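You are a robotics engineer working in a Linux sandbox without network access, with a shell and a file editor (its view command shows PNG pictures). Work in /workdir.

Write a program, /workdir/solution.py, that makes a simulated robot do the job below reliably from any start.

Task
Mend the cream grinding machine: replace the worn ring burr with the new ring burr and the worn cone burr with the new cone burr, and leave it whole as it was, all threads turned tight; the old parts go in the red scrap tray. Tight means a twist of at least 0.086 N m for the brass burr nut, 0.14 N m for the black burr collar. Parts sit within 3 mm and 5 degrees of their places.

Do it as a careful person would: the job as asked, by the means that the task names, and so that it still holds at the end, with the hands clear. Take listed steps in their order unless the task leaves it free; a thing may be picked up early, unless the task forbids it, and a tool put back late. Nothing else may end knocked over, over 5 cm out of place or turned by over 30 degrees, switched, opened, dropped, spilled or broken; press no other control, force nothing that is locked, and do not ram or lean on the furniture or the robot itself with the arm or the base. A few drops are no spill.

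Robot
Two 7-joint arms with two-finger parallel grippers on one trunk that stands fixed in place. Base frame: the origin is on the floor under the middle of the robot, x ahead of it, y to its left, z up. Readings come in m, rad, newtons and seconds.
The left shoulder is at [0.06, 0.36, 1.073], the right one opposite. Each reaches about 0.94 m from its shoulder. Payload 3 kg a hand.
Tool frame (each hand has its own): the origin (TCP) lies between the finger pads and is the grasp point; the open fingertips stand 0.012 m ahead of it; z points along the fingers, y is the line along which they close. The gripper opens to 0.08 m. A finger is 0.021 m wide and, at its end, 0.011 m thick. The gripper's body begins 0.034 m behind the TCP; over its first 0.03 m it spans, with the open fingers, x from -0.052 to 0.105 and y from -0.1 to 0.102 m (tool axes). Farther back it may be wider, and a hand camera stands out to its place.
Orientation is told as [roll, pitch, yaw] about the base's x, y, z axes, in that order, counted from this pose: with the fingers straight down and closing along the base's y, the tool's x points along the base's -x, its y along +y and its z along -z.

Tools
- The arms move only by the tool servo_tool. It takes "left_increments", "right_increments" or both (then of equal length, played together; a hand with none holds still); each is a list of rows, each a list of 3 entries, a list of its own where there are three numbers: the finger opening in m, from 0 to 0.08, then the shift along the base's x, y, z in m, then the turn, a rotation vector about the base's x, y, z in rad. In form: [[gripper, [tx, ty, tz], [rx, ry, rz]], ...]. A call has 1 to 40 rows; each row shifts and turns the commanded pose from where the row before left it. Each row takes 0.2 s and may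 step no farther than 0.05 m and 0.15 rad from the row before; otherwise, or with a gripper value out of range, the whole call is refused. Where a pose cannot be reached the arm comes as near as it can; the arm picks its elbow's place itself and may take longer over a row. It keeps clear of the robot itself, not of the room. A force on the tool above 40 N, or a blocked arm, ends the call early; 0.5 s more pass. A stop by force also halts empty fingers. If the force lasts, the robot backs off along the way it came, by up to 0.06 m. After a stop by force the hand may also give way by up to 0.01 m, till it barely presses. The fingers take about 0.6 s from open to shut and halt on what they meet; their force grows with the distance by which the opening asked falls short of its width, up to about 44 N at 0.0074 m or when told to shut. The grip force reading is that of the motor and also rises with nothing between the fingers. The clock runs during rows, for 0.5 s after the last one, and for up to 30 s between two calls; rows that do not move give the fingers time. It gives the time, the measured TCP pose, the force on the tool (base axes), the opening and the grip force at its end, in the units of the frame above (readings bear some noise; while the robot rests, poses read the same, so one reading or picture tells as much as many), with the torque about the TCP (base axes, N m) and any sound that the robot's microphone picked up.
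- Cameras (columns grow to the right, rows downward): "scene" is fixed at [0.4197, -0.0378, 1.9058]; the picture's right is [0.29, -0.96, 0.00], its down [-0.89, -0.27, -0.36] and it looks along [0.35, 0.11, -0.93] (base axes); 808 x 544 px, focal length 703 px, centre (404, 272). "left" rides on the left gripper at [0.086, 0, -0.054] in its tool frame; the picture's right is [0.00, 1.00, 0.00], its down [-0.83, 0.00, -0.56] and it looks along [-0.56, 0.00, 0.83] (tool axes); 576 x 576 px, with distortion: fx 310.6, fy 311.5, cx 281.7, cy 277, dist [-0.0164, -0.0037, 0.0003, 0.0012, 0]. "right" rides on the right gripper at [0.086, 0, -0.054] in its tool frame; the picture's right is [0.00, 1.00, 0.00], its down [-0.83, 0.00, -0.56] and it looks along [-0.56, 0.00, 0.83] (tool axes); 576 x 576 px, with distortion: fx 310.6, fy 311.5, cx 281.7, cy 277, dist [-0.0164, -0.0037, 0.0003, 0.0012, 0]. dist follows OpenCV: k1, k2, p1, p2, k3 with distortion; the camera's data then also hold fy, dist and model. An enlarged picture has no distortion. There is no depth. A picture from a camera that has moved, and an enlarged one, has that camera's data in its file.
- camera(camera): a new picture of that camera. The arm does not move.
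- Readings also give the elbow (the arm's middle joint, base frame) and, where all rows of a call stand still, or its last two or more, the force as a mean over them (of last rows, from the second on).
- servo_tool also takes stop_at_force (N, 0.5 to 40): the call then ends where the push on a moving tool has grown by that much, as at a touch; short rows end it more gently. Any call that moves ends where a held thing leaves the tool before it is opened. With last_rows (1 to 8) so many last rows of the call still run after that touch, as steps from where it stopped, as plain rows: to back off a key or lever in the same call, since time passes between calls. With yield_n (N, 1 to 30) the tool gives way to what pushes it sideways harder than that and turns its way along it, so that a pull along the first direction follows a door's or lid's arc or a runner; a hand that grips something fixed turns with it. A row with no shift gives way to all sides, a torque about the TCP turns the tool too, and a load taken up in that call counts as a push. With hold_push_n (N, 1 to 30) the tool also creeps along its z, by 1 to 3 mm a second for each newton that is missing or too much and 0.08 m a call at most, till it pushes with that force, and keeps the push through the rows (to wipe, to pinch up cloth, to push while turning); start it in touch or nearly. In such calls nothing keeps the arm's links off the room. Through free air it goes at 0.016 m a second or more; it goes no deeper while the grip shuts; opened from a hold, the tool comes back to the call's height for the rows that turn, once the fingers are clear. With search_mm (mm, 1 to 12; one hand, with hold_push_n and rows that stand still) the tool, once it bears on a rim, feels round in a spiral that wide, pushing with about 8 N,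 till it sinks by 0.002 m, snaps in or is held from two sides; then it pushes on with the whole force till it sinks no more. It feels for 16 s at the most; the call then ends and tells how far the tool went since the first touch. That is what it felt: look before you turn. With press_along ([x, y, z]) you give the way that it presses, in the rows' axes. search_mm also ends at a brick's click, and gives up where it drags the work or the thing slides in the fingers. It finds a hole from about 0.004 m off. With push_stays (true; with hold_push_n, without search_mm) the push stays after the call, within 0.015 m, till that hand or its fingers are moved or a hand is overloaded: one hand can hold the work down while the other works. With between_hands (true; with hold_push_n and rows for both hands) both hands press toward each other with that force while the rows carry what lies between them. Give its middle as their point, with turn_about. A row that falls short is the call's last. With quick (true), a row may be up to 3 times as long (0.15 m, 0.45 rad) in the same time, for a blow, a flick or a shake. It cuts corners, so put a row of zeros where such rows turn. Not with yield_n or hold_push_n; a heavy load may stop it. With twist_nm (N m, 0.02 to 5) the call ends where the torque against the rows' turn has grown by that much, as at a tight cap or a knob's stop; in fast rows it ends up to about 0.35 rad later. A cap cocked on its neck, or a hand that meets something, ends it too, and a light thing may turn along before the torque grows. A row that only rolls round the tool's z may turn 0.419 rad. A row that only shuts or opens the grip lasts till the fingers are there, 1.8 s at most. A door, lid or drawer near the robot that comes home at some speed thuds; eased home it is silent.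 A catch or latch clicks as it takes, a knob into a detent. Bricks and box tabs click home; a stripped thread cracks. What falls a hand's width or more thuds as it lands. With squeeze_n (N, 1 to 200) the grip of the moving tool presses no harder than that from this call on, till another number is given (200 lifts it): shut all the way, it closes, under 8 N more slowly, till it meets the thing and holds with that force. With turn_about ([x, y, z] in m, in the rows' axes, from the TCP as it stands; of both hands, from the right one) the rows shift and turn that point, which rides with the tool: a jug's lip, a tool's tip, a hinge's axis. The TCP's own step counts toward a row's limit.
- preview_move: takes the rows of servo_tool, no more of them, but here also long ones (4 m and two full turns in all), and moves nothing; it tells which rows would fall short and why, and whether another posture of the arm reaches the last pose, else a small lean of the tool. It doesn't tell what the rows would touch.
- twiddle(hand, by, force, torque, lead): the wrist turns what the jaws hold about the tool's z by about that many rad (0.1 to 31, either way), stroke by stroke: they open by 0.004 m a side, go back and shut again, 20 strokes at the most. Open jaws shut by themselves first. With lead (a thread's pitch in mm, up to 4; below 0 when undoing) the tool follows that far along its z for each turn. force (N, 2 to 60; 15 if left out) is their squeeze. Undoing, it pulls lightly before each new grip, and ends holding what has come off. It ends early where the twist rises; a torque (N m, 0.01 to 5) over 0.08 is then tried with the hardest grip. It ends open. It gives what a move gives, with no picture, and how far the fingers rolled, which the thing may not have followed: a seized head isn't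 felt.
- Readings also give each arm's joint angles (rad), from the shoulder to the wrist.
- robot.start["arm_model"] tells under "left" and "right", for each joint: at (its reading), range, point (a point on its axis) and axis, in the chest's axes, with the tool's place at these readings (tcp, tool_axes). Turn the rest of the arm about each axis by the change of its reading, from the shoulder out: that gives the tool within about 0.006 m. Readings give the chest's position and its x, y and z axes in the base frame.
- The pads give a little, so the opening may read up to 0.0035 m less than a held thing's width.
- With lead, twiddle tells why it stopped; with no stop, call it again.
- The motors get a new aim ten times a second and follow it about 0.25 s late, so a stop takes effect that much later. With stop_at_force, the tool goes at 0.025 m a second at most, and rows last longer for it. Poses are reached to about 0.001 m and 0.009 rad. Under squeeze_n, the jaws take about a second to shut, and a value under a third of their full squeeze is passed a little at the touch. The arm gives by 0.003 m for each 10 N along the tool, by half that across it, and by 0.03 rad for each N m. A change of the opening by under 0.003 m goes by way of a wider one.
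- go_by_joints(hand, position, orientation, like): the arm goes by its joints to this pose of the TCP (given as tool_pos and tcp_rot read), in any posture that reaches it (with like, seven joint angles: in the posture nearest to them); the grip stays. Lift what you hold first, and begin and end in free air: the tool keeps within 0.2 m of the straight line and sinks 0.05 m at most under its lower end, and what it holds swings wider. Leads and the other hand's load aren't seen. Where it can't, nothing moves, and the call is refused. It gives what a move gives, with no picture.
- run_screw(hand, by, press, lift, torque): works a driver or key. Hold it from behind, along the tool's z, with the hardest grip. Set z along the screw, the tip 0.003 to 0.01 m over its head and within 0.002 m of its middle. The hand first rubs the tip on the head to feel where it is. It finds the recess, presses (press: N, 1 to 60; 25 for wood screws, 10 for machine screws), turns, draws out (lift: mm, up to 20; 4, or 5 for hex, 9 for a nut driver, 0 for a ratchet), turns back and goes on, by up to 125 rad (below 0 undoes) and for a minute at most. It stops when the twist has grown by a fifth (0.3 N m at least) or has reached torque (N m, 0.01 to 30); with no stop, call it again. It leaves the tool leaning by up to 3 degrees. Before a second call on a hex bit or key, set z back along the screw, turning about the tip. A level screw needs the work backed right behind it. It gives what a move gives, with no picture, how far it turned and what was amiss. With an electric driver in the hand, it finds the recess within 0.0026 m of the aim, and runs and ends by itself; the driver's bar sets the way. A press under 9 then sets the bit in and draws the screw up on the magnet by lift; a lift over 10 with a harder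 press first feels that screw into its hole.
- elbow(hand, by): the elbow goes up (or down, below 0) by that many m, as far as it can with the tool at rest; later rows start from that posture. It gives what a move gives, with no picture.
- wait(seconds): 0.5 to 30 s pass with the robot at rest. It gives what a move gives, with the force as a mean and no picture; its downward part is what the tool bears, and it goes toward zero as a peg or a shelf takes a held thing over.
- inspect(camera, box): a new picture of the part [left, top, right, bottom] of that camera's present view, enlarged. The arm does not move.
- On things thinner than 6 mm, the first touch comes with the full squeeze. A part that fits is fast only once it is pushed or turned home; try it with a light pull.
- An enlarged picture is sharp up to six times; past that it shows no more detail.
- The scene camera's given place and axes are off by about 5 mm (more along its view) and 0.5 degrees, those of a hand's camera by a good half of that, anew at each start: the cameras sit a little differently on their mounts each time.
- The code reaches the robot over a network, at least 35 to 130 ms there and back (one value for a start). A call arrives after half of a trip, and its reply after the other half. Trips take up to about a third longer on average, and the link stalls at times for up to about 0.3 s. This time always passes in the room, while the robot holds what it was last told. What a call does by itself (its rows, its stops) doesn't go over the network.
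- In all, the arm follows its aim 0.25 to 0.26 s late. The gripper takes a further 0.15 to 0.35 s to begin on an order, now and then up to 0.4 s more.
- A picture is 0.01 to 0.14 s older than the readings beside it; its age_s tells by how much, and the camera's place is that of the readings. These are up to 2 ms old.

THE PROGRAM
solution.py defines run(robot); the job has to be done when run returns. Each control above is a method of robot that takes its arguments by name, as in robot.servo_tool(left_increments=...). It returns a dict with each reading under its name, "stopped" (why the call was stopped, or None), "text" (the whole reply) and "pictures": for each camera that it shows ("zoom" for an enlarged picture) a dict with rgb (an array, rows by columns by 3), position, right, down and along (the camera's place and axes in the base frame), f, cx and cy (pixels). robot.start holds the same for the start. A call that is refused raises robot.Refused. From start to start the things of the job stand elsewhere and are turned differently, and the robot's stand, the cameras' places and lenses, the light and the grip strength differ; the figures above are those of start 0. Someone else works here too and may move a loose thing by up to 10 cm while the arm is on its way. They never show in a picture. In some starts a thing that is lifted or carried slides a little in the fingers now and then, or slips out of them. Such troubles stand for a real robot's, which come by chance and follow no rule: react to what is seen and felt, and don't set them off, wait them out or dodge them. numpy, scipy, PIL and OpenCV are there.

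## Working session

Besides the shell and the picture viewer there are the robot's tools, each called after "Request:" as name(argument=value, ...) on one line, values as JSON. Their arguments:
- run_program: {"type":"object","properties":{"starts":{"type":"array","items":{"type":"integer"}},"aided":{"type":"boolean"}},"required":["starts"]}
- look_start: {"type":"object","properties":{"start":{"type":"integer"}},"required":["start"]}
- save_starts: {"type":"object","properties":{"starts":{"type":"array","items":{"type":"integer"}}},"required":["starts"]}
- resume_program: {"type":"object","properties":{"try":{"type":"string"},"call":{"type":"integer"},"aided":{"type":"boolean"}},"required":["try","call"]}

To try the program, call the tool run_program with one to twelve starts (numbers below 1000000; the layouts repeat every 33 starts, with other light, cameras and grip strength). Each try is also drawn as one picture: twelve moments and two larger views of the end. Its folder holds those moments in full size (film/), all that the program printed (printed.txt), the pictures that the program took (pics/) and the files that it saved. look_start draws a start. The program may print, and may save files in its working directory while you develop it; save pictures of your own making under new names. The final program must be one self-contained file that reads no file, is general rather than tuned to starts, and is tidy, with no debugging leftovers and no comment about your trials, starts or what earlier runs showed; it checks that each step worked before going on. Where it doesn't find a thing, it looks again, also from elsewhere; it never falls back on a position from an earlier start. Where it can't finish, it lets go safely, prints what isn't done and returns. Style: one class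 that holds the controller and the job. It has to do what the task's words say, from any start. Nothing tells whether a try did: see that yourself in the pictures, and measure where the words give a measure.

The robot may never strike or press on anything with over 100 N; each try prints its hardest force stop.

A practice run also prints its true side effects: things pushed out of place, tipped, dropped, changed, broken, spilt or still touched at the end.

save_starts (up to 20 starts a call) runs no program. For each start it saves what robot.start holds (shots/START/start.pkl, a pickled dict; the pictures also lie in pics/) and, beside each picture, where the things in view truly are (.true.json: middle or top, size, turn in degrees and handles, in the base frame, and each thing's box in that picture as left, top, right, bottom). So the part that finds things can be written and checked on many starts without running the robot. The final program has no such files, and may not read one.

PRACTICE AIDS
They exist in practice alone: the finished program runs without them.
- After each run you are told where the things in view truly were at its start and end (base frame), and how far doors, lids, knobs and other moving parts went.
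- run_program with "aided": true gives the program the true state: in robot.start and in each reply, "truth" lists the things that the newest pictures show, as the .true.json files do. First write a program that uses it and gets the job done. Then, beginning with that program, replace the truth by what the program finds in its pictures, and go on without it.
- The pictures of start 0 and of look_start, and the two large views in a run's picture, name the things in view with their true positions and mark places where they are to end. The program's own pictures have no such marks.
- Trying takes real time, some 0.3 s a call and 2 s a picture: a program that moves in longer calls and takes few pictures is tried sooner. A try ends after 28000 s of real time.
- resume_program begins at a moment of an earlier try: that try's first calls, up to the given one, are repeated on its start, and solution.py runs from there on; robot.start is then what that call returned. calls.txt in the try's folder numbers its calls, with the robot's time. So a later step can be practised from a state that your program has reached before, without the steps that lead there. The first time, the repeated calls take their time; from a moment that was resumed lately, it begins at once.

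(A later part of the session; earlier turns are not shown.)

```bash
cd /workdir && cat src/40_job.py src/90_dev.py
```

```text
    # ------------------------------------------------------------------ threads

    def roll(self, hand, angle, pitch, rate=0.35, **options):
        """Turn about the shaft (anticlockwise above 0) and follow the thread."""
        goal = self.aim[hand] + [0, 0, pitch * angle / (2 * np.pi), 0, 0, angle]
        return self.travel(hand, goal, turn=rate, **options)

    def regrip(self, hand, name, yaw, squeeze=30):
        """Let go of a threaded part, turn the hand back and grip again."""
        self.release(hand)
        self.travel(hand, np.r_[self.machine[:2], self.aim[hand][2], 0, 0, self.aim[hand][5]], settle=0)
        self.roll(hand, yaw - self.aim[hand][5], 0.0, rate=0.41)
        return self.grip(hand, name, squeeze)

    def comes_free(self, hand):
        """Pull lightly. True if the part follows; otherwise the hand is back where it was."""
        before = self.aim[hand]
        if not self.feel(hand, 0.006, force=5.0, speed=0.008) and self.force(hand)[2] > -4.0:
            return True
        self.travel(hand, before, speed=0.02)
        return False

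    def unscrew(self, hand, name):
        """Undo the gripped part. True once it is off its thread and still held."""
        shape = shape_of(name)
        low, high = self.turns_of(hand, self.machine, 2)
        self.roll(hand, 0.7, shape["pitch"], rate=0.1, settle=0)
        for _ in range(2 * shape["turns"] + 3):
            self.roll(hand, high - self.aim[hand][5], shape["pitch"])
            if not self.holds(hand, name):
                return False
            if self.comes_free(hand):
                return True
            if not self.regrip(hand, name, low):
                return False
        return False

    def screw_down(self, hand, name):
        """Run the gripped part, which rests on its thread, down and tighten it."""
        shape = shape_of(name)
        low, high = self.turns_of(hand, self.machine, 2)
        self.travel(hand, raised(self.aim[hand], -0.001), speed=0.005)
        for stroke in range(2 * shape["turns"] + 3):
            stop = self.roll(hand, low - self.aim[hand][5], shape["pitch"], rate=0.3,
                             twist_nm=0.6 * shape["twists"][-1])
            if stroke == 0 and self.comes_free(hand):
                return False
            if not self.regrip(hand, name, high, 200 if stop else 30):
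                return False
            if stop and self.tighten(hand, name):
                return True
        return False

    def tighten(self, hand, name):
        """Turn on slowly till the twist is there. True if it was felt on two fresh grips."""
        shape = shape_of(name)
        start = self.aim[hand][5]
        for twist in shape["twists"]:
            for _ in range(2):
                stop = self.roll(hand, -0.8, shape["pitch"], rate=0.03, twist_nm=twist)
                self.regrip(hand, name, start, 200)
                if "torque" not in (stop or ""):
                    break
            else:
                print(f"the {name} holds against a twist of {twist} N m")
                return True
        return False

    # ------------------------------------------------------------------ handling the parts

    def take(self, hand, name, foot, axis):
        """Note that the hand has a part; the pads have centred it."""
        pose = self.measured(hand)
        foot, axis = np.array([foot - pose[:3], axis]) @ tool_axes(pose) * (1, 0, 1)
        self.held[hand], self.in_hand[hand] = name, (foot, axis / np.linalg.norm(axis))
        self.loose.pop(name, None)
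        self.perched.pop(name, None)
        if name == "hopper":
            self.hopper_yaw -= pose[5]

    def let_go(self, hand, rise):
        """Open the fingers and draw the hand up."""
        if self.held[hand] == "hopper":
            self.hopper_yaw += self.aim[hand][5]
        self.release(hand)
        self.travel(hand, self.within_reach(hand, raised(self.aim[hand], rise)), speed=0.08, settle=2)

    def close_on(self, hand, name, pose, squeeze=30):
        """From over a part, feel down to this pose and grip. True if the fingers have it."""
        shape = shape_of(name)
        above = shape["height"] - shape["grip"] + FINGER_TIP + 0.012
        self.opening[hand] = min(shape["width"] + 0.02, 0.08)
        self.home_in(hand, raised(pose, above), 0.001)
        if not self.feel(hand, 0.002 - above, force=4.0, speed=0.025):
            self.home_in(hand, pose, 0.0008)
            if self.grip(hand, name, squeeze):
                return True
            self.set_fingers(hand, shape["width"] + 0.02)
        self.travel(hand, self.within_reach(hand, raised(pose, 0.06)), speed=0.08, settle=2)
        return False

    def lift_off(self, hand, name):
        """Take the topmost part off the machine, so that it hangs in the hand above it."""
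        shape = shape_of(name)
        threaded = "pitch" in shape
        if name in self.fitted:
            if not self.place_machine(self.look_at_machine(hand, name)):
                print(f"the {name} is hard to make out on the machine")
            self.fitted.remove(name)
            self.perched[name] = raised(self.machine, shape["seat"])
        yaw = self.turns_of(hand, self.machine, 2)[0] if threaded else self.azimuth(hand, self.machine)
        pose = np.r_[raised(self.perched[name], shape["grip"]), 0, 0, yaw]
        self.set_fingers(hand, shape["width"] + 0.02)
        if not self.go(hand, self.within_reach(hand, raised(pose, 0.05))) \
                or not self.close_on(hand, name, pose, 200 if threaded else 30):
            return
        top = self.machine[2] + shape["clear"] + shape["grip"] + 0.012
        if (threaded and not self.unscrew(hand, name)) \
                or self.feel(hand, top - self.aim[hand][2], force=12.0, speed=0.025):
            self.set_fingers(hand, shape["width"] + 0.02)
            self.feel(hand, top - self.aim[hand][2], force=12.0, speed=0.025)
            return
        self.take(hand, name, raised(self.measured(hand)[:3], -shape["grip"]), UP)

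    def pick(self, hand, name):
        """Pick a loose part up, unless it is no longer where it was."""
        self.set_fingers(hand, max(shape_of(name)["width"] + 0.02, 0.05))
        for _ in range(3):
            option = self.pick_pose(hand, name)
            if option is None or not self.go(hand, raised(option[1], 0.06)):
                return
            foot, axis = self.loose[name]
            if not self.look_at(hand, name, foot, axis, 0.004):
                return
            moved = self.loose[name][0] - foot
            if np.linalg.norm(moved) < 0.005 and np.linalg.norm(self.loose[name][1] - axis) < 0.1:
                if self.close_on(hand, name, option[1] + np.r_[moved, 0, 0, 0]):
                    self.take(hand, name, *self.loose[name])
                    self.travel(hand, raised(self.aim[hand], 0.03), speed=0.06)
                return

    def set_down(self, hand, name, pose):
        """Lower the held part in this pose till it stands, and let go."""
        if not self.go(hand, raised(pose, 0.04)):
            return
        foot, axis = self.look_in_hand(hand, name)
        shift = (pose[:3] - foot - axis * shape_of(name)["height"] / 2) * (1, 1, 0)
        drop = surface(name, foot, axis)[:, 2].min() - self.ground(pose[:3])
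        self.travel(hand, self.within_reach(hand, self.aim[hand] + np.r_[shift, 0, 0, 0]), speed=0.06)
        start = self.measured(hand)[2]
        self.feel(hand, -drop - 0.012, speed=0.015)
        if not self.holds(hand, name):
            return
        if start - self.measured(hand)[2] < drop - 0.008:
            print(f"something is in the way of the {name}")
            self.travel(hand, raised(self.aim[hand], 0.05), speed=0.06)
            self.check_loose_parts(HANDS[hand == "left"])
            return
        self.loose[name] = (np.r_[pose[:2], self.ground(pose[:3])], UP)
        self.let_go(hand, 0.06)

    def fit(self, hand, name):
        """Put the held part on the machine. It stays in the hand if it will not go on."""
        shape = shape_of(name)
        threaded = "pitch" in shape
        pose = np.r_[raised(self.machine, shape["clear"] + shape["grip"]), 0, 0,
                     self.azimuth(hand, self.machine)]
        if not self.go(hand, raised(pose, 0.018)) or lean_of(self.look_in_hand(hand, name)[1]) > 0.07:
            return
        yaws = self.turns_of(hand, self.machine, 100)
        if threaded:
            pose[5] = yaws[-1]
        elif name == "hopper":
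            pose[5] = yaws[np.argmax(np.cos(yaws + self.hopper_yaw))]
        self.roll(hand, pose[5] - self.aim[hand][5], 0.0, rate=0.25)
        pose[:3] = raised(self.machine, shape["clear"]) - tool_axes(pose) @ self.in_hand[hand][0]
        self.home_in(hand, raised(pose, 0.002), 0.0004)
        home = pose[2] - shape["clear"] + shape["seat"] + shape.get("pitch", 0) * shape.get("turns", 0)
        for attempt in range(4):
            self.feel(hand, home - 0.008 - self.aim[hand][2], force=5.0)
            if self.holds(hand, name) and self.measured(hand)[2] > home + 0.002:
                home = self.measured(hand)[2] - self.look_in_hand(hand, name)[0][2] \
                    + self.machine[2] + shape["seat"] + shape.get("pitch", 0) * shape.get("turns", 0)
            short = self.measured(hand)[2] - home
            if not self.holds(hand, name) or short < 0.002 or attempt == 3:
                break
            self.feel_round(hand, 3)
        if self.holds(hand, name) and short > 0.003:
            self.feel(hand, pose[2] + 0.015 - self.aim[hand][2], force=15.0, speed=0.025)
            if self.holds(hand, name) and self.measured(hand)[2] > pose[2]:
                return
        secured = not threaded or (self.holds(hand, name) and self.screw_down(hand, name))
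        self.opening[hand] = shape["width"] + 0.012
        self.let_go(hand, 0.055)
        self.find_on_machine(hand, name, secured)

    def check_loose_parts(self, hand):
        pass

    def where(self, name):
        if name in self.fitted:
            return "machine"
        if name in self.loose:
            return "tray" if self.in_tray(name) else "board"
        return "shaft" if name in self.perched else None

    def find(self, hand, name):
        """After an attempt to move a part, see where it is now."""
        if name in self.loose and self.look_at(hand, name, *self.loose[name], 0.004):
            return
        near = self.loose.pop(name)[0] if name in self.loose else self.measured(hand)[:3]
        self.set_fingers(hand, 0.08)
        if np.hypot(*(near - self.machine)[:2]) > 0.07 or not self.find_on_machine(hand, name):
            self.search(name, np.r_[near[:2], self.ground(near)])

    def fetch(self, name, takers):
        """Try to get a part into a hand, if possible that of a taker. Gives the hand."""
        if self.where(name) in ("machine", "shaft"):
            hand = self.fitters()[-1]
            self.lift_off(hand, name)
            return hand
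        options = {hand: self.pick_pose(hand, name) for hand in HANDS}
        merits = {hand: option[0] + 0.01 * (hand in takers) for hand, option in options.items() if option}
        if not merits:
            raise RuntimeError(f"neither hand can get at the {name}")
        hand = max(merits, key=merits.get)
        self.pick(hand, name)
        return hand

    def bring(self, name, goal):
        """Get a part to the "board", the "tray" or the "machine", whatever happens on the way."""
        takers = ["right"] if goal == "tray" else self.fitters()
        for _ in range(10):
            if self.where(name) == goal:
                return
            hand = self.fetch(name, takers)
            if self.held[hand] and goal == "machine" and hand in takers \
                    and self.righting_pitches(hand)[0] == 0:
                self.fit(hand, name)
                if self.where(name):
                    continue
            for _ in range(3):
                if self.held[hand] and self.holds(hand, name):
                    pose = self.tray_pose(hand, name) if goal == "tray" and hand in takers else None
                    pose = self.free_spot(hand, name, takers) if pose is None else pose
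                    if pose is None:
                        raise RuntimeError(f"there is no room to set the {name} down")
                    self.set_down(hand, name, pose)
            if self.held[hand]:
                if self.holds(hand, name):
                    raise RuntimeError(f"the {name} cannot be set down")
                print(f"the {name} slipped out of the {hand} hand")
                self.held[hand] = None
            self.find(hand, name)
        raise RuntimeError(f"the {name} did not get to the {goal}")

    def run(self):
        try:
            self.survey()
            for name in reversed(OLD_BUILD):
                self.bring(name, "tray" if name.startswith("worn") else "board")
            for name in NEW_BUILD:
                self.bring(name, "machine")
            print("done")
        except RuntimeError as trouble:
            print("not finished:", trouble)
        for hand in HANDS:
            self.go(hand, self.rest[hand])


import json, sys, traceback, builtins, time


class Spy:
    """Development only: logs every call."""
    def __init__(self, robot):
        self.r, self.start, self.Refused, self.job, self.n, self.pics = robot, robot.start, robot.Refused, None, 0, 0
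        self.log = open("log.txt", "w")
        self.cpu = time.process_time()

    def say(self, *a):
        self.log.write(" ".join(str(x) for x in a) + "\n")
        self.log.flush()

    def __getattr__(self, method):
        def call(**k):
            spent = time.process_time() - self.cpu
            r = getattr(self.r, method)(**k)
            self.cpu = time.process_time()
            self.n += 1
            job = self.job
            frames = [f for f in traceback.extract_stack()[:-1] if f.name not in ("run", "<module>", "servo", "travel", "<genexpr>", "<listcomp>", "wrapped")]
            names = [f.name for f in frames]
            where = ">".join(names[names.index("bring") + 1:] if "bring" in names else names[-3:])
            cpu = f" cpu{spent:.1f}" if spent > 1.5 else ""
            if r.get("pictures"):
                for cam, p in r["pictures"].items():
                    h = k.get("camera")
                    meta = {a: (b.tolist() if hasattr(b, "tolist") else b) for a, b in p.items() if a != "rgb"}
                    rec = dict(k=self.pics, call=self.n, tag=where, hand=h, kind=cam, meta=meta, truth=r.get("truth"),
                               pose=job.measured(h).tolist() if h != "scene" else None, width=job.now.get(str(h) + "_width"),
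                               build=list(job.fitted), held=dict(job.held), mount=np.array(job.mount_error[h]).tolist(), bias=job.bias[h].tolist(),
                               machine=None if job.machine is None else job.machine.tolist(), tint=job.board_tint[h].tolist() if h in job.board_tint else None)
                    with open("index.jsonl", "a") as f:
                        f.write(json.dumps(rec) + "\n")
                    self.pics += 1
                    self.truth = r.get("truth") or []
                    self.say(f"  #{self.n} PIC {self.pics - 1} {h} {cam} {where}{cpu}")
            elif method == "servo_tool":
                h = "left" if "left_increments" in k else "right"
                rows = k[h + "_increments"]
                goal = job.aim[h][:3] + np.sum([x[1] for x in rows], 0) - job.bias[h]
                opts = {a: b for a, b in k.items() if "increments" not in a}
                extra = [l for l in r["text"].split("\n") if not l.startswith(("time", "left_", "right_", "chest", "left joints", "right joints", "stops so far"))]
                err = np.round((np.array(r[h + "_tool_pos"]) - goal) * 1000, 1).tolist()
                self.say(f"  #{self.n} {r['time']} {where} {h[0]} n{len(rows)} p{r[h + '_tool_pos']} e{err} r{r[h + '_tcp_rot']} F{r.get(h + '_mean force') or r[h + '_ft_force']} T{r[h + '_torque'][2]} w{r[h + '_width']} g{r[h + '_grasp_force']} {opts or ''} {' | '.join(e[:260] for e in extra)}{cpu}")
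            return r
        return call


def run(robot):
    global print, locate
    spy = Spy(robot)
    job = BurrChange(spy)
    spy.job = job
    np.set_printoptions(precision=4, suppress=True, linewidth=200)

    def print(*a):
        builtins.print(*a)
        spy.say("SAY", *a)
    plain = locate

    def locate(view, pieces, foot, axis, spread, hiding=()):
        found = plain(view, pieces, foot, axis, spread, hiding)
        if sys._getframe(1).f_code.co_name not in ("<listcomp>",):
            true = [(t["name"], t["centre"], t["foot_top_z"][0], t["tilt"]) for t in getattr(spy, "truth", []) if "foot_top_z" in t and pieces[-1][0] in t["name"] and "lid" not in t["name"] and np.hypot(*(t["centre"][:2] - found[0][:2])) < 0.05]
            spy.say("      locate", [p[0] for p in pieces], spread, "foot", found[0], "moved", np.round((found[0] - foot) * 1000, 1), "lean", round(np.degrees(lean_of(found[1])), 1), "seen", round(found[2], 2), true or "")
        return found

    def trace(name):
        inner = getattr(job, name)

        def wrapped(*a, **k):
            if name in ("bring", "fit", "pick", "lift_off", "search", "set_down"):
                spy.say("BEGIN", name, *a)
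            out = inner(*a, **k)
            if name not in ("bring", "fit", "pick", "lift_off", "set_down"):
                spy.say("    ->", name, [x for x in a if isinstance(x, str)], out, *([job.machine, job.machine_yaw, job.board, job.board_yaw, job.tray, job.tray_yaw, job.loose, job.bias, job.mount_error] if name == "survey" else []))
            return out
        setattr(job, name, wrapped)
    for name in "bring fit pick lift_off search set_down look_at spot_part spot_tray has_colour find_on_machine survey calibrate".split():
        trace(name)
    try:
        job.run()
    except Exception:
        print(traceback.format_exc())
```

```bash
cd /workdir && cat plantest.py && cat vis.py && cat idx.py && cat mont.py && cat pr.sh && ls runs && ls runs/013 | head -20 && ls shots/0
```

```text
import pickle, json, time, numpy as np, solution as S
np.set_printoptions(precision=3,suppress=True,linewidth=200)
class R: Refused=Exception
for i in range(33):
    r=R(); r.start=pickle.load(open(f'shots/{i}/start.pkl','rb'))
    T={}
    for c in ['scene','left','right']:
        for t in json.load(open(f'shots/{i}/pics/000_{c}.true.json'))['things']: T[t['name']]=t
    j=S.BurrChange(r); j.truth=T
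    j.machine=j.true_foot('collar')-0.114*S.UP; j.tray=np.array(T['scrap']['top'])-0.004*S.UP
    for n in('new ring','new cone'): j.loose[n]=(j.true_foot(n),S.UP)
    t0=time.time(); out=[]
    f=j.fitters(); h=f[-1]
    for n in reversed(S.OLD_BUILD):
        j.build.remove(n)
        if n.startswith('worn'):
            if h!='right':
                p=j.free_spot(h,n,['right']); out.append(('stage',(p-np.r_[j.machine,0,0,0])[[0,1,5]].round(2).tolist()))
            p=j.tray_pose('right',n); j.scrapped.append(n)
        else: p=j.free_spot(h,n,f)
        if p is None: out.append((n,None)); continue
        j.loose[n]=(p[:3]-S.shape_of(n)['grip']*S.UP,S.UP); out.append((n,(p-np.r_[j.machine,0,0,0])[[0,1,4,5]].round(3).tolist()))
    o2=[]
    for n in S.NEW_BUILD:
        o={hh[0]:j.pick_pose(hh,n) for hh in S.HANDS}
        o2.append((n,{k:(round(float(v[0]),3),v[1][3:5].round(1).tolist()) for k,v in o.items() if v}))
        j.loose.pop(n); j.build.append(n)
    print(i,j.machine[:2],f,f'{time.time()-t0:.1f}s',[o for o in out if o[0].startswith("worn")] if i<6 or any(o[1] is None for o in out) else '','\n     ',o2)
"""offline helpers"""
import itertools, cv2, numpy as np, idx, glob, pickle, json
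from scipy.spatial.transform import Rotation
exec(open('src/00_head.py').read().split('class BurrChange')[0])
PROFILES = {
 "hopper": ((0,0,0),(24,0,1),(24,12,1),(29,13,1),(29,62,1),(29,68.5,1),(27.5,70,1),(0,70,0)),
 "collar": ((27,0,0),(30,0,1),(30,37,1),(29,38,1),(25.5,38,1),(24.5,37,0),(24.5,26,0),(19,26,1),(19,22,0),(27,22,0)),
 "ring": ((15.5,0,0),(23,0,1),(23,24,1),(17,24,0)),
 "nut": ((0,0,0),(10.3,0,1),(10.3,14,1),(8.8,16,1),(0,16,0)),
 "cone": ((4.25,0,0),(15.7,0,1),(15.7,3,1),(9,12,0),(8,24,0),(4.25,24,1)),
 "seat": ((0,0,0),(27,0,1),(27,8,1),(24.5,9,1),(24,8,0),(24,1,0),(0,1,0)),
 "shaft": ((0,0,0),(4,0,1),(4,21,1),(3,21,1),(3,33,1),(0,33,0)),
}
import os
if os.path.exists('prof.py'): exec(open('prof.py').read())
exec(open('src/05_pictures.py').read())
RUNS=sorted(glob.glob('runs/012_*')+glob.glob('runs/013_*'))
TRUE = {"hopper": "bean hopper", "collar": "black burr collar", "nut": "brass burr nut", "worn ring": "worn ring burr",
        "worn cone": "worn cone burr", "new ring": "new ring burr", "new cone": "new cone burr"}
def pic(r):
    p={k:np.array(v) if isinstance(v,list) else v for k,v in r['meta'].items()}
    p['rgb']=cv2.imread(r['file'])[...,::-1].copy(); return p
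def true_foot(r,name):
    for t in r['truth'] or []:
        if t['name']==TRUE[name]: return np.r_[t['centre'][:2],t['foot_top_z'][0]],t
    return None,None
def draw(view,marks,im=None,col=(0,255,0),s=1):
    if im is None: im=cv2.resize(view['rgb'][...,::-1].copy(),None,fx=s,fy=s,interpolation=cv2.INTER_CUBIC)
    for p in project(view,marks[:,0]): cv2.circle(im,(int((p.real*s-.5)*16),int((p.imag*s-.5)*16)),20,col,-1,cv2.LINE_AA,4)
    return im
def sheet(ims,out,cols,size,rot=True,labels=None):
    o=[]
    for k,im in enumerate(ims):
        if rot: im=im[::-1,::-1].copy()
        s=size/max(im.shape[:2]); im=cv2.resize(im,None,fx=s,fy=s,interpolation=cv2.INTER_AREA if s<1 else cv2.INTER_CUBIC)
        c=np.zeros((size,size,3),np.uint8); c[:im.shape[0],:im.shape[1]]=im[:size,:size]
        if labels:
            cv2.putText(c,labels[k],(4,16),0,0.5,(0,0,0),3); cv2.putText(c,labels[k],(4,16),0,0.5,(0,255,255),1)
        o.append(c)
    while len(o)%cols: o.append(np.zeros_like(o[0]))
    cv2.imwrite(out,np.vstack([np.hstack(o[i:i+cols]) for i in range(0,len(o),cols)]))
def grid(*axes): return np.array(list(itertools.product(*axes)),float)
CAL=pickle.load(open('cal.pkl','rb'))
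def view_of(run,r):
    x=CAL[run,r['hand']]
    return prepared(pic(r),x[3:6],x[6:]),x[:3]
def rep(name,errs):
    e=np.array(errs)
    print(f"{name:18s} n={len(e):3d} mean",np.round(e.mean(0),2),'sd',np.round(e.std(0),2),'max',np.round(np.abs(e).max(0)[:-1],1),'minseen',round(e[:,-1].min(),2))
def tilt_of(a): return np.degrees(np.arccos(np.clip(a[2],-1,1)))
np.set_printoptions(suppress=True,linewidth=200)
import json, glob, os, numpy as np, cv2
def load(run):
    recs=[json.loads(l) for l in open(f'{run}/index.jsonl')]
    files=sorted(f for f in glob.glob(f'{run}/pics/*.png') if not os.path.basename(f).startswith('000_'))
    files.sort(key=lambda f:int(os.path.basename(f).split('_')[0]))
    assert len(files)>=len(recs)-1,(run,len(files),len(recs))
    for r,f in zip(recs,files): r['file']=f
    return [r for r in recs if 'file' in r]
if __name__=='__main__':
    import sys
    for r in load(sys.argv[1]): print(r['k'],r['call'],r['hand'],r['tag'],r['file'].split('/')[-1])
import sys, cv2, numpy as np
def mont(files, out, cols=3, size=576, rot=False, label=True):
    ims=[]
    for f in files:
        im=cv2.imread(f)
        if rot: im=im[::-1,::-1].copy()
        s=size/max(im.shape[:2]); im=cv2.resize(im,None,fx=s,fy=s,interpolation=cv2.INTER_AREA if s<1 else cv2.INTER_CUBIC)
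        c=np.zeros((size,size,3),np.uint8); c[:im.shape[0],:im.shape[1]]=im[:size,:size]
        if label: cv2.putText(c,'/'.join(f.split('/')[-3::2])[:-4],(4,16),0,0.5,(0,255,255),1)
        ims.append(c)
    while len(ims)%cols: ims.append(np.zeros_like(ims[0]))
    cv2.imwrite(out,np.vstack([np.hstack(ims[i:i+cols]) for i in range(0,len(ims),cols)]))
if __name__=='__main__':
    out,cols,size,rot=sys.argv[1],int(sys.argv[2]),int(sys.argv[3]),int(sys.argv[4])
    mont(sys.argv[5:],out,cols,size,rot)
#!/bin/bash
grep -v "walnut\|stops so far: [0-9]*, the hardest at [0-9]* N'\]$" runs/$1*/printed.txt | sed "s/'size': [^]]*\], //; s/'stops so far[^']*', //" | cut -c1-${2:-190}
003_start0
004_start0
005_start0
006_start0
007_start0
008_start0
009_start0
010_start0
011_start3
012_start3
012_start8
013_start0
013_start1
013_start12
013_start13
013_start15
013_start17
013_start2
013_start22
013_start27
013_start32
013_start5
013_start6
pics
start.pklls: cannot access 'runs/013': No such file or directory
```

Request:
run_program(starts=[0], aided=true)

```text
start 0: the program ran to its end; ended at 630 s after 397 calls; force stops 0; side effects: none; picture: runs/014_start0/film.png
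truly, at the start (base frame, m): new cone burr middle [0.655, 0.193, 0.764], turned -126.0 degrees; new ring burr middle [0.823, 0.285, 0.764], turned -32.0 degrees; bean hopper middle [0.763, 0.06, 0.923], turned -90.0 degrees; black burr collar middle [0.763, 0.06, 0.885], turned -90.0 degrees; walnut hopper lid middle [0.763, 0.06, 0.955], turned -90.0 degrees; scrap top [0.858, -0.185, 0.756], turned -90.0 degrees; cream grinding machine middle [0.745, 0.06, 0.826], turned -90.0 degrees
truly, at the end (base frame, m): new cone burr middle [0.655, 0.193, 0.764], turned -126.0 degrees; new ring burr middle [0.823, 0.285, 0.764], turned -32.0 degrees; bean hopper middle [0.675, 0.36, 0.783], turned -70.0 degrees; brass burr nut middle [0.844, 0.372, 0.76], turned 119.0 degrees; black burr collar middle [0.759, 0.204, 0.771], turned -46.0 degrees; walnut hopper lid middle [0.675, 0.36, 0.815], turned -70.0 degrees; worn ring burr middle [0.856, -0.187, 0.768], turned -158.0 degrees; worn cone burr middle [0.687, -0.085, 0.764], turned -18.0 degrees; scrap top [0.858, -0.185, 0.756], turned -90.0 degrees
not finished: the worn cone did not get to the tray
```

```bash
cd /workdir && grep -v "servo\|  #.* n[0-9]" runs/014_start0/log.txt | cut -c1-330 | head -150
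```

```text
  #1 PIC 0 scene scene survey>find_machine>picture
  #2 PIC 1 right right survey>find_machine>picture cpu1.7
  #3 PIC 2 left left survey>find_machine>picture
  #4 PIC 3 scene zoom survey>find_machine>close_up
      locate ['collar', 'hopper'] (0.005, 0.008, 0.001) foot [0.7605 0.0591 0.7587] moved [-4.5 -0.9  8.7] lean 0.0 seen 0.95 [('bean hopper', [0.763, 0.06, 0.923], 0.892, 0)]
  #7 PIC 4 left zoom survey>calibrate>close_up
      locate ['collar', 'hopper'] (0.01, 0.01, 0.0001) foot [0.7651 0.0609 0.7513] moved [ 4.6  1.8 -7.4] lean 0.0 seen 0.93 [('bean hopper', [0.763, 0.06, 0.923], 0.892, 0)]
      locate ['collar', 'hopper'] (0.003, 0.003, 0.0001) foot [0.7651 0.0609 0.7513] moved [ 0. -0. -0.] lean 0.0 seen 0.93 [('bean hopper', [0.763, 0.06, 0.923], 0.892, 0)]
  #9 PIC 5 left zoom survey>calibrate>close_up
      locate ['collar', 'hopper'] (0.002, 0.002, 0.0001) foot [0.7638 0.0594 0.7511] moved [-1.2 -1.5 -0.2] lean 0.0 seen 0.91 [('bean hopper', [0.763, 0.06, 0.923], 0.892, 0)]
      locate ['collar', 'hopper'] (0.003, 0.003, 0.0001) foot [0.7638 0.0594 0.7511] moved [-0. -0. -0.] lean 0.0 seen 0.91 [('bean hopper', [0.763, 0.06, 0.923], 0.892, 0)]
  #11 PIC 6 left zoom survey>calibrate>close_up
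      locate ['collar', 'hopper'] (0.002, 0.002, 0.0001) foot [0.7634 0.0597 0.752 ] moved [-0.4  0.3  0.9] lean 0.0 seen 0.93 [('bean hopper', [0.763, 0.06, 0.923], 0.892, 0)]
      locate ['collar', 'hopper'] (0.003, 0.003, 0.0001) foot [0.7634 0.0597 0.752 ] moved [0. 0. 0.] lean 0.0 seen 0.93 [('bean hopper', [0.763, 0.06, 0.923], 0.892, 0)]
  #13 PIC 7 left zoom survey>calibrate>close_up
      locate ['collar', 'hopper'] (0.002, 0.002, 0.0001) foot [0.7644 0.0609 0.752 ] moved [1.  1.2 0. ] lean 0.0 seen 0.93 [('bean hopper', [0.763, 0.06, 0.923], 0.892, 0)]
      locate ['collar', 'hopper'] (0.003, 0.003, 0.0001) foot [0.7644 0.0609 0.752 ] moved [ 0.  0. -0.] lean 0.0 seen 0.93 [('bean hopper', [0.763, 0.06, 0.923], 0.892, 0)]
  #15 PIC 8 left zoom survey>calibrate>close_up
      locate ['collar', 'hopper'] (0.002, 0.002, 0.0001) foot [0.7646 0.0616 0.7521] moved [0.1 0.7 0. ] lean 0.0 seen 0.91 [('bean hopper', [0.763, 0.06, 0.923], 0.892, 0)]
      locate ['collar', 'hopper'] (0.003, 0.003, 0.0001) foot [0.7646 0.0616 0.752 ] moved [ 0.  0. -0.] lean 0.0 seen 0.91 [('bean hopper', [0.763, 0.06, 0.923], 0.892, 0)]
  #17 PIC 9 left zoom survey>calibrate>close_up
      locate ['collar', 'hopper'] (0.002, 0.002, 0.0001) foot [0.7639 0.0627 0.7516] moved [-0.7  1.1 -0.4] lean 0.0 seen 0.95 [('bean hopper', [0.763, 0.06, 0.923], 0.892, 0)]
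      locate ['collar', 'hopper'] (0.003, 0.003, 0.0001) foot [0.7639 0.0628 0.7516] moved [ 0.  0. -0.] lean 0.0 seen 0.95 [('bean hopper', [0.763, 0.06, 0.923], 0.892, 0)]
  #19 PIC 10 left zoom survey>calibrate>close_up
      locate ['collar', 'hopper'] (0.002, 0.002, 0.0001) foot [0.7629 0.0619 0.752 ] moved [-1.  -0.9  0.4] lean 0.0 seen 0.91 [('bean hopper', [0.763, 0.06, 0.923], 0.892, 0)]
      locate ['collar', 'hopper'] (0.003, 0.003, 0.0001) foot [0.7629 0.0618 0.752 ] moved [-0. -0.  0.] lean 0.0 seen 0.91 [('bean hopper', [0.763, 0.06, 0.923], 0.892, 0)]
    -> calibrate ['left'] [0.7633 0.061  0.7509]
  #21 PIC 11 left left _run_code>survey>picture
  #24 PIC 12 right zoom survey>calibrate>close_up
      locate ['collar', 'hopper'] (0.01, 0.01, 0.0001) foot [0.7643 0.0601 0.7538] moved [ 1.  -0.9  2.9] lean 0.0 seen 0.94 [('bean hopper', [0.763, 0.06, 0.923], 0.892, 0)]
      locate ['collar', 'hopper'] (0.003, 0.003, 0.0001) foot [0.7643 0.0601 0.7538] moved [-0. -0.  0.] lean 0.0 seen 0.94 [('bean hopper', [0.763, 0.06, 0.923], 0.892, 0)]
  #26 PIC 13 right zoom survey>calibrate>close_up
      locate ['collar', 'hopper'] (0.002, 0.002, 0.0001) foot [0.763  0.0571 0.7532] moved [-1.2 -3.  -0.6] lean 0.0 seen 0.92 [('bean hopper', [0.763, 0.06, 0.923], 0.892, 0)]
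      locate ['collar', 'hopper'] (0.003, 0.003, 0.0001) foot [0.763  0.0571 0.7532] moved [ 0. -0. -0.] lean 0.0 seen 0.92 [('bean hopper', [0.763, 0.06, 0.923], 0.892, 0)]
  #28 PIC 14 right zoom survey>calibrate>close_up
      locate ['collar', 'hopper'] (0.002, 0.002, 0.0001) foot [0.7626 0.0585 0.7547] moved [-0.4  1.4  1.6] lean 0.0 seen 0.94 [('bean hopper', [0.763, 0.06, 0.923], 0.892, 0)]
      locate ['collar', 'hopper'] (0.003, 0.003, 0.0001) foot [0.7626 0.0585 0.7548] moved [-0.1  0.   0.1] lean 0.0 seen 0.94 [('bean hopper', [0.763, 0.06, 0.923], 0.892, 0)]
  #30 PIC 15 right zoom survey>calibrate>close_up
      locate ['collar', 'hopper'] (0.002, 0.002, 0.0001) foot [0.7629 0.0588 0.7544] moved [ 0.4  0.3 -0.4] lean 0.0 seen 0.94 [('bean hopper', [0.763, 0.06, 0.923], 0.892, 0)]
      locate ['collar', 'hopper'] (0.003, 0.003, 0.0001) foot [0.763  0.0588 0.7544] moved [ 0. -0. -0.] lean 0.0 seen 0.94 [('bean hopper', [0.763, 0.06, 0.923], 0.892, 0)]
  #32 PIC 16 right zoom survey>calibrate>close_up
      locate ['collar', 'hopper'] (0.002, 0.002, 0.0001) foot [0.763  0.0588 0.7543] moved [ 0.1 -0.1 -0.1] lean 0.0 seen 0.94 [('bean hopper', [0.763, 0.06, 0.923], 0.892, 0)]
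      locate ['collar', 'hopper'] (0.003, 0.003, 0.0001) foot [0.763  0.0588 0.7543] moved [ 0. -0. -0.] lean 0.0 seen 0.94 [('bean hopper', [0.763, 0.06, 0.923], 0.892, 0)]
  #34 PIC 17 right zoom survey>calibrate>close_up
      locate ['collar', 'hopper'] (0.002, 0.002, 0.0001) foot [0.7637 0.0605 0.7546] moved [0.7 1.7 0.3] lean 0.0 seen 0.94 [('bean hopper', [0.763, 0.06, 0.923], 0.892, 0)]
      locate ['collar', 'hopper'] (0.003, 0.003, 0.0001) foot [0.7637 0.0605 0.7546] moved [ 0.  0. -0.] lean 0.0 seen 0.94 [('bean hopper', [0.763, 0.06, 0.923], 0.892, 0)]
  #36 PIC 18 right zoom survey>calibrate>close_up
      locate ['collar', 'hopper'] (0.002, 0.002, 0.0001) foot [0.7623 0.0617 0.7534] moved [-1.4  1.2 -1.1] lean 0.0 seen 0.93 [('bean hopper', [0.763, 0.06, 0.923], 0.892, 0)]
      locate ['collar', 'hopper'] (0.003, 0.003, 0.0001) foot [0.7623 0.0617 0.7534] moved [ 0.  0. -0.] lean 0.0 seen 0.93 [('bean hopper', [0.763, 0.06, 0.923], 0.892, 0)]
    -> calibrate ['right'] [0.7628 0.0598 0.7517]
  #38 PIC 19 right right _run_code>survey>picture
    -> spot_tray [] True
BEGIN search new ring
  #41 PIC 20 left left search>spot_part>picture
  #42 PIC 21 left zoom spot_part>look_at>close_up
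      locate ['ring'] (0.006, 0.002, 0.05) foot [0.8234 0.2864 0.7504] moved [ 0.7 -0.6 -0.4] lean 0.3 seen 0.96 [('new ring burr', [0.823, 0.285, 0.764], 0.752, 0)]
    -> has_colour ['new ring'] True
      locate ['ring'] (0.002, 0.0005, 0.001) foot [0.8232 0.2863 0.7508] moved [-0.2 -0.  -0.1] lean 0.0 seen 0.95 [('new ring burr', [0.823, 0.285, 0.764], 0.752, 0)]
    -> look_at ['left', 'new ring'] True
    -> spot_part ['left', 'new ring'] True
    -> search ['new ring'] None
BEGIN search new cone
  #44 PIC 22 left left search>spot_part>picture
  #45 PIC 23 left zoom spot_part>look_at>close_up
      locate ['cone'] (0.006, 0.002, 0.05) foot [0.6547 0.1942 0.7495] moved [-0.5 -1.3 -1.3] lean 0.4 seen 1.0 [('new cone burr', [0.655, 0.193, 0.764], 0.752, 0)]
    -> has_colour ['new cone'] True
      locate ['cone'] (0.002, 0.0005, 0.001) foot [0.6548 0.1943 0.7507] moved [ 0.1  0.1 -0.2] lean 0.0 seen 1.0 [('new cone burr', [0.655, 0.193, 0.764], 0.752, 0)]
    -> look_at ['left', 'new cone'] True
    -> spot_part ['left', 'new cone'] True
    -> search ['new cone'] None
    -> survey [] None [0.7633 0.061  0.7509] 0.0 [0.7833 0.061  0.7509] 0.0 [ 0.8591 -0.1854  0.7509] -6.245004513516506e-17 {'new ring': (array([0.8232, 0.2863, 0.7508]), array([0., 0., 1.])), 'new cone': (array([0.6548, 0.1943, 0.7507]), array([0., 0., 1.]))} {'scene': array([0., 0., 0.]), 'right': array([ 0.0004,  0.0012, -0.
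BEGIN bring hopper board
BEGIN lift_off left hopper
  #48 PIC 24 left zoom fetch>lift_off>look_at_machine>close_up
      locate ['collar', 'hopper'] (0.0015, 0.0003, 0.0001) foot [0.7632 0.0611 0.7508] moved [-0.1  0.2 -0. ] lean 0.0 seen 0.92 [('bean hopper', [0.763, 0.06, 0.923], 0.892, 0)]
BEGIN set_down left hopper [ 0.6753  0.361   0.7939  0.      0.     -0.0439]
  #59 PIC 25 left zoom set_down>look_in_hand>close_up
      locate ['hopper'] (0.002, 0.003, 0.05) foot [0.677  0.362  0.7906] moved [0.6 1.4 0.7] lean 0.3 seen 0.86 [('bean hopper', [0.676, 0.361, 0.822], 0.791, 0)]
  #64 PIC 26 left zoom find>look_at>close_up
      locate ['hopper'] (0.004, 0.002, 0.05) foot [0.6751 0.3612 0.7509] moved [-0.1  0.2  0. ] lean 0.2 seen 0.96 [('bean hopper', [0.675, 0.36, 0.783], 0.752, 0)]
    -> has_colour ['hopper'] True
      locate ['hopper'] (0.002, 0.0005, 0.001) foot [0.6749 0.3612 0.7509] moved [-0.2  0.   0. ] lean 0.0 seen 0.97 [('bean hopper', [0.675, 0.36, 0.783], 0.752, 0)]
    -> look_at ['left', 'hopper'] True
BEGIN bring collar board
BEGIN lift_off left collar
  #67 PIC 27 left zoom fetch>lift_off>look_at_machine>close_up
      locate ['collar'] (0.0015, 0.0003, 0.0001) foot [0.7635 0.0611 0.7507] moved [ 0.3 -0.  -0.1] lean 0.0 seen 0.87 [('black burr collar', [0.763, 0.06, 0.885], 0.866, 0)]
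BEGIN set_down left collar [ 0.7593  0.205   0.7749  0.      0.     -1.2364]
  #93 PIC 28 left zoom set_down>look_in_hand>close_up
      locate ['collar'] (0.002, 0.003, 0.05) foot [0.7595 0.2061 0.7907] moved [ 0.2  1.3 -0.6] lean 0.2 seen 0.92 [('black burr collar', [0.759, 0.205, 0.811], 0.791, 0)]
  #98 PIC 29 left zoom find>look_at>close_up
      locate ['collar'] (0.004, 0.002, 0.05) foot [0.7592 0.2048 0.7506] moved [-0.1 -0.1 -0.3] lean 0.1 seen 0.94 [('black burr collar', [0.759, 0.204, 0.771], 0.752, 0)]
    -> has_colour ['collar'] True
      locate ['collar'] (0.002, 0.0005, 0.001) foot [0.7592 0.2049 0.7506] moved [ 0.   0.1 -0.2] lean 0.0 seen 0.94 [('black burr collar', [0.759, 0.204, 0.771], 0.752, 0)]
    -> look_at ['left', 'collar'] True
BEGIN bring worn ring tray
BEGIN lift_off left worn ring
  #101 PIC 30 left zoom fetch>lift_off>look_at_machine>close_up
      locate ['seat', 'shaft', 'cone', 'nut', 'ring'] (0.0015, 0.0003, 0.0001) foot [0.7634 0.0617 0.7509] moved [-0.1  0.5  0. ] lean 0.0 seen 0.83 [('worn ring burr', [0.764, 0.06, 0.876], 0.864, 0)]
BEGIN set_down left worn ring [ 0.6753 -0.095   0.7744  0.      0.     -1.4119]
  #112 PIC 31 left zoom set_down>look_in_hand>close_up
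      locate ['ring'] (0.002, 0.003, 0.05) foot [ 0.6757 -0.0941  0.7905] moved [0.6 0.5 0.9] lean 0.7 seen 0.88 [('worn ring burr', [0.675, -0.095, 0.803], 0.791, 0)]
  #117 PIC 32 left zoom find>look_at>close_up
      locate ['ring'] (0.004, 0.002, 0.05) foot [ 0.6753 -0.0956  0.7508] moved [ 0.1 -0.6 -0.1] lean 0.3 seen 0.99 [('worn ring burr', [0.675, -0.097, 0.764], 0.752, 0)]
    -> has_colour ['worn ring'] True
      locate ['ring'] (0.002, 0.0005, 0.001) foot [ 0.6753 -0.0955  0.7509] moved [ 0.   0.1 -0. ] lean 0.0 seen 0.99 [('worn ring burr', [0.675, -0.097, 0.764], 0.752, 0)]
    -> look_at ['left', 'worn ring'] True
BEGIN pick right worn ring
  #121 PIC 33 right zoom fetch>pick>look_at>close_up
      locate ['ring'] (0.004, 0.002, 0.05) foot [ 0.6749 -0.0956  0.7508] moved [-0.4 -0.2 -0.1] lean 1.3 seen 0.93 [('worn ring burr', [0.675, -0.097, 0.764], 0.752, 0)]
    -> has_colour ['worn ring'] True
      locate ['ring'] (0.002, 0.0005, 0.001) foot [ 0.675  -0.0955  0.7508] moved [ 0.1  0.1 -0.1] lean 0.0 seen 0.97 [('worn ring burr', [0.675, -0.097, 0.764], 0.752, 0)]
    -> look_at ['right', 'worn ring'] True
BEGIN set_down right worn ring [ 0.8591 -0.1854  0.7794  0.     -0.15    0.2606]
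  #131 PIC 34 right zoom set_down>look_in_hand>close_up
      locate ['ring'] (0.002, 0.003, 0.05) foot [ 0.8632 -0.184   0.7941] moved [ 1.   0.3 -2.6] lean 8.7 seen 0.92 [('worn ring burr', [0.861, -0.186, 0.808], 0.792, 8)]
  #136 PIC 35 right zoom find>look_at>close_up
      locate ['ring'] (0.004, 0.002, 0.05) foot [ 0.8561 -0.1857  0.7546] moved [-3.1 -0.4 -0.2] lean 0.1 seen 0.93 [('worn ring burr', [0.856, -0.187, 0.768], 0.756, 0)]
    -> has_colour ['worn ring'] True
      locate ['ring'] (0.002, 0.0005, 0.001) foot [ 0.8559 -0.1858  0.7547] moved [-0.1 -0.  -0.2] lean 0.0 seen 0.94 [('worn ring burr', [0.856, -0.187, 0.768], 0.756, 0)]
    -> look_at ['right', 'worn ring'] True
BEGIN bring nut board
BEGIN lift_off left nut
  #140 PIC 36 left zoom fetch>lift_off>look_at_machine>close_up
      locate ['seat', 'shaft', 'cone', 'nut'] (0.0015, 0.0003, 0.0001) foot [0.763  0.0616 0.7508] moved [-0.4 -0.1 -0.1] lean 0.0 seen 0.87 [('brass burr nut', [0.763, 0.06, 0.899], 0.891, 0)]
BEGIN set_down left nut [ 0.8433  0.373   0.7657  0.      0.     -0.0289]
  #199 PIC 37 left zoom set_down>look_in_hand>close_up
      locate ['nut'] (0.002, 0.003, 0.05) foot [0.842  0.3718 0.7921] moved [0.5 1.1 0.9] lean 0.5 seen 0.84 [('brass burr nut', [0.841, 0.371, 0.801], 0.793, 0)]
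  #204 PIC 38 left zoom find>look_at>close_up
      locate ['nut'] (0.004, 0.002, 0.05) foot [0.8438 0.3727 0.751 ] moved [ 0.5 -0.2  0.2] lean 0.5 seen 0.92 [('brass burr nut', [0.844, 0.372, 0.76], 0.752, 0)]
    -> has_colour ['nut'] True
      locate ['nut'] (0.002, 0.0005, 0.001) foot [0.8437 0.3728 0.751 ] moved [-0.1  0.1  0.2] lean 0.0 seen 0.91 [('brass burr nut', [0.844, 0.372, 0.76], 0.752, 0)]
    -> look_at ['left', 'nut'] True
BEGIN bring worn cone tray
BEGIN lift_off left worn cone
  #207 PIC 39 left zoom fetch>lift_off>look_at_machine>close_up
      locate ['seat', 'shaft', 'cone'] (0.0015, 0.0003, 0.0001) foot [0.7626 0.0614 0.751 ] moved [-0.4 -0.2  0.1] lean 0.0 seen 0.84 [('worn cone burr', [0.763, 0.06, 0.879], 0.867, 0)]
BEGIN set_down left worn cone [ 0.6873 -0.083   0.7769  0.      0.      0.7986]
  #220 PIC 40 left zoom set_down>look_in_hand>close_up
      locate ['cone'] (0.002, 0.003, 0.05) foot [ 0.6866 -0.083   0.7897] moved [ 1.   2.2 -0.9] lean 0.1 seen 0.93 [('worn cone burr', [0.687, -0.084, 0.803], 0.791, 0)]
  #225 PIC 41 left zoom find>look_at>close_up
      locate ['cone'] (0.004, 0.002, 0.05) foot [ 0.6881 -0.0836  0.7513] moved [ 0.8 -0.6  0.4] lean 0.7 seen 0.87 [('worn cone burr', [0.688, -0.084, 0.764], 0.752, 0)]
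    -> has_colour ['worn cone'] True
      locate ['cone'] (0.002, 0.0005, 0.001) foot [ 0.6883 -0.0834  0.7511] moved [0.3 0.3 0.2] lean 0.0 seen 0.86 [('worn cone burr', [0.688, -0.084, 0.764], 0.752, 0)]
    -> look_at ['left', 'worn cone'] True
BEGIN pick right worn cone
  #229 PIC 42 right zoom fetch>pick>look_at>close_up
      locate ['cone'] (0.004, 0.002, 0.05) foot [ 0.6875 -0.0837  0.7509] moved [-0.8 -0.3 -0.2] lean 0.6 seen 0.9 [('worn cone burr', [0.688, -0.084, 0.764], 0.752, 0)]
    -> has_colour ['worn cone'] True
      locate ['cone'] (0.002, 0.0005, 0.001) foot [ 0.6876 -0.0835  0.7509] moved [0.1 0.1 0. ] lean 0.0 seen 0.86 [('worn cone burr', [0.688, -0.084, 0.764], 0.752, 0)]
```

View /workdir/runs/014_start0/film.png

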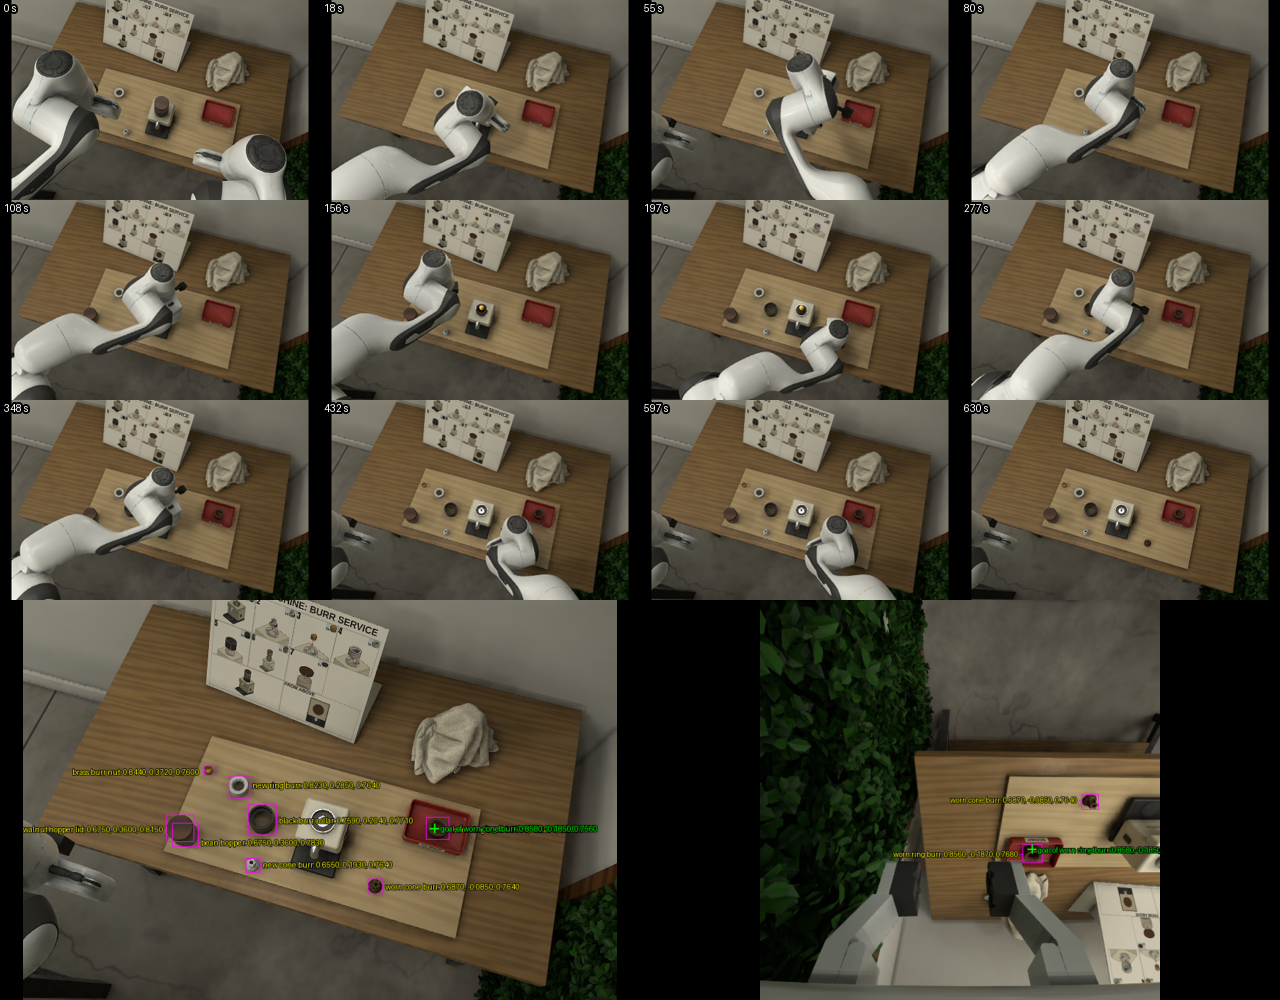

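```bash
cd /workdir && grep -n "BEGIN\|cpu" runs/014_start0/log.txt | cut -c1-200 | tail -60; cat old/plantest.py | head -0; sed -n '/def tray_pose/,/return max/p' old/src_aided/20_plan.py
```

```text
2:  #2 PIC 1 right right survey>find_machine>picture cpu1.7
71:BEGIN search new ring
82:BEGIN search new cone
93:BEGIN bring hopper board
94:BEGIN lift_off left hopper
107:BEGIN set_down left hopper [ 0.6753  0.361   0.7939  0.      0.     -0.0439]
121:BEGIN bring collar board
122:BEGIN lift_off left collar
150:BEGIN set_down left collar [ 0.7593  0.205   0.7749  0.      0.     -1.2364]
164:BEGIN bring worn ring tray
165:BEGIN lift_off left worn ring
178:BEGIN set_down left worn ring [ 0.6753 -0.095   0.7744  0.      0.     -1.4119]
192:BEGIN pick right worn ring
208:BEGIN set_down right worn ring [ 0.8591 -0.1854  0.7794  0.     -0.15    0.2606]
222:BEGIN bring nut board
223:BEGIN lift_off left nut
285:BEGIN set_down left nut [ 0.8433  0.373   0.7657  0.      0.     -0.0289]
299:BEGIN bring worn cone tray
300:BEGIN lift_off left worn cone
315:BEGIN set_down left worn cone [ 0.6873 -0.083   0.7769  0.      0.      0.7986]
329:BEGIN pick right worn cone
347:BEGIN set_down right worn cone [ 0.6873 -0.083   0.7769  0.      0.      0.7045]
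361:BEGIN pick right worn cone
376:BEGIN set_down right worn cone [ 0.6873 -0.083   0.7769  0.      0.      0.7045]
377:  #257 450.6 set_down>go r n1 p[0.6879, -0.0829, 0.818] e[1.0, 1.3, 0.3] r[0.003, 0.005, 0.712] F[0.3, -0.3, -0.5] T0.0 w0.0193 g25.9   cpu1.6
390:BEGIN pick right worn cone
405:BEGIN set_down right worn cone [ 0.6873 -0.083   0.7769  0.      0.      0.7045]
419:BEGIN pick right worn cone
436:BEGIN set_down right worn cone [ 0.6873 -0.083   0.7769  0.      0.      0.7045]
450:BEGIN pick right worn cone
466:BEGIN set_down right worn cone [ 0.6873 -0.083   0.7769  0.      0.      0.7045]
480:BEGIN pick right worn cone
495:BEGIN set_down right worn cone [ 0.6873 -0.083   0.7769  0.      0.      0.7045]
509:BEGIN pick right worn cone
524:BEGIN set_down right worn cone [ 0.6873 -0.083   0.7769  0.      0.      0.7045]
538:BEGIN pick right worn cone
553:BEGIN set_down right worn cone [ 0.6873 -0.083   0.7769  0.      0.      0.7045]
567:BEGIN pick right worn cone
584:BEGIN set_down right worn cone [ 0.6873 -0.083   0.7769  0.      0.      0.7045]
```

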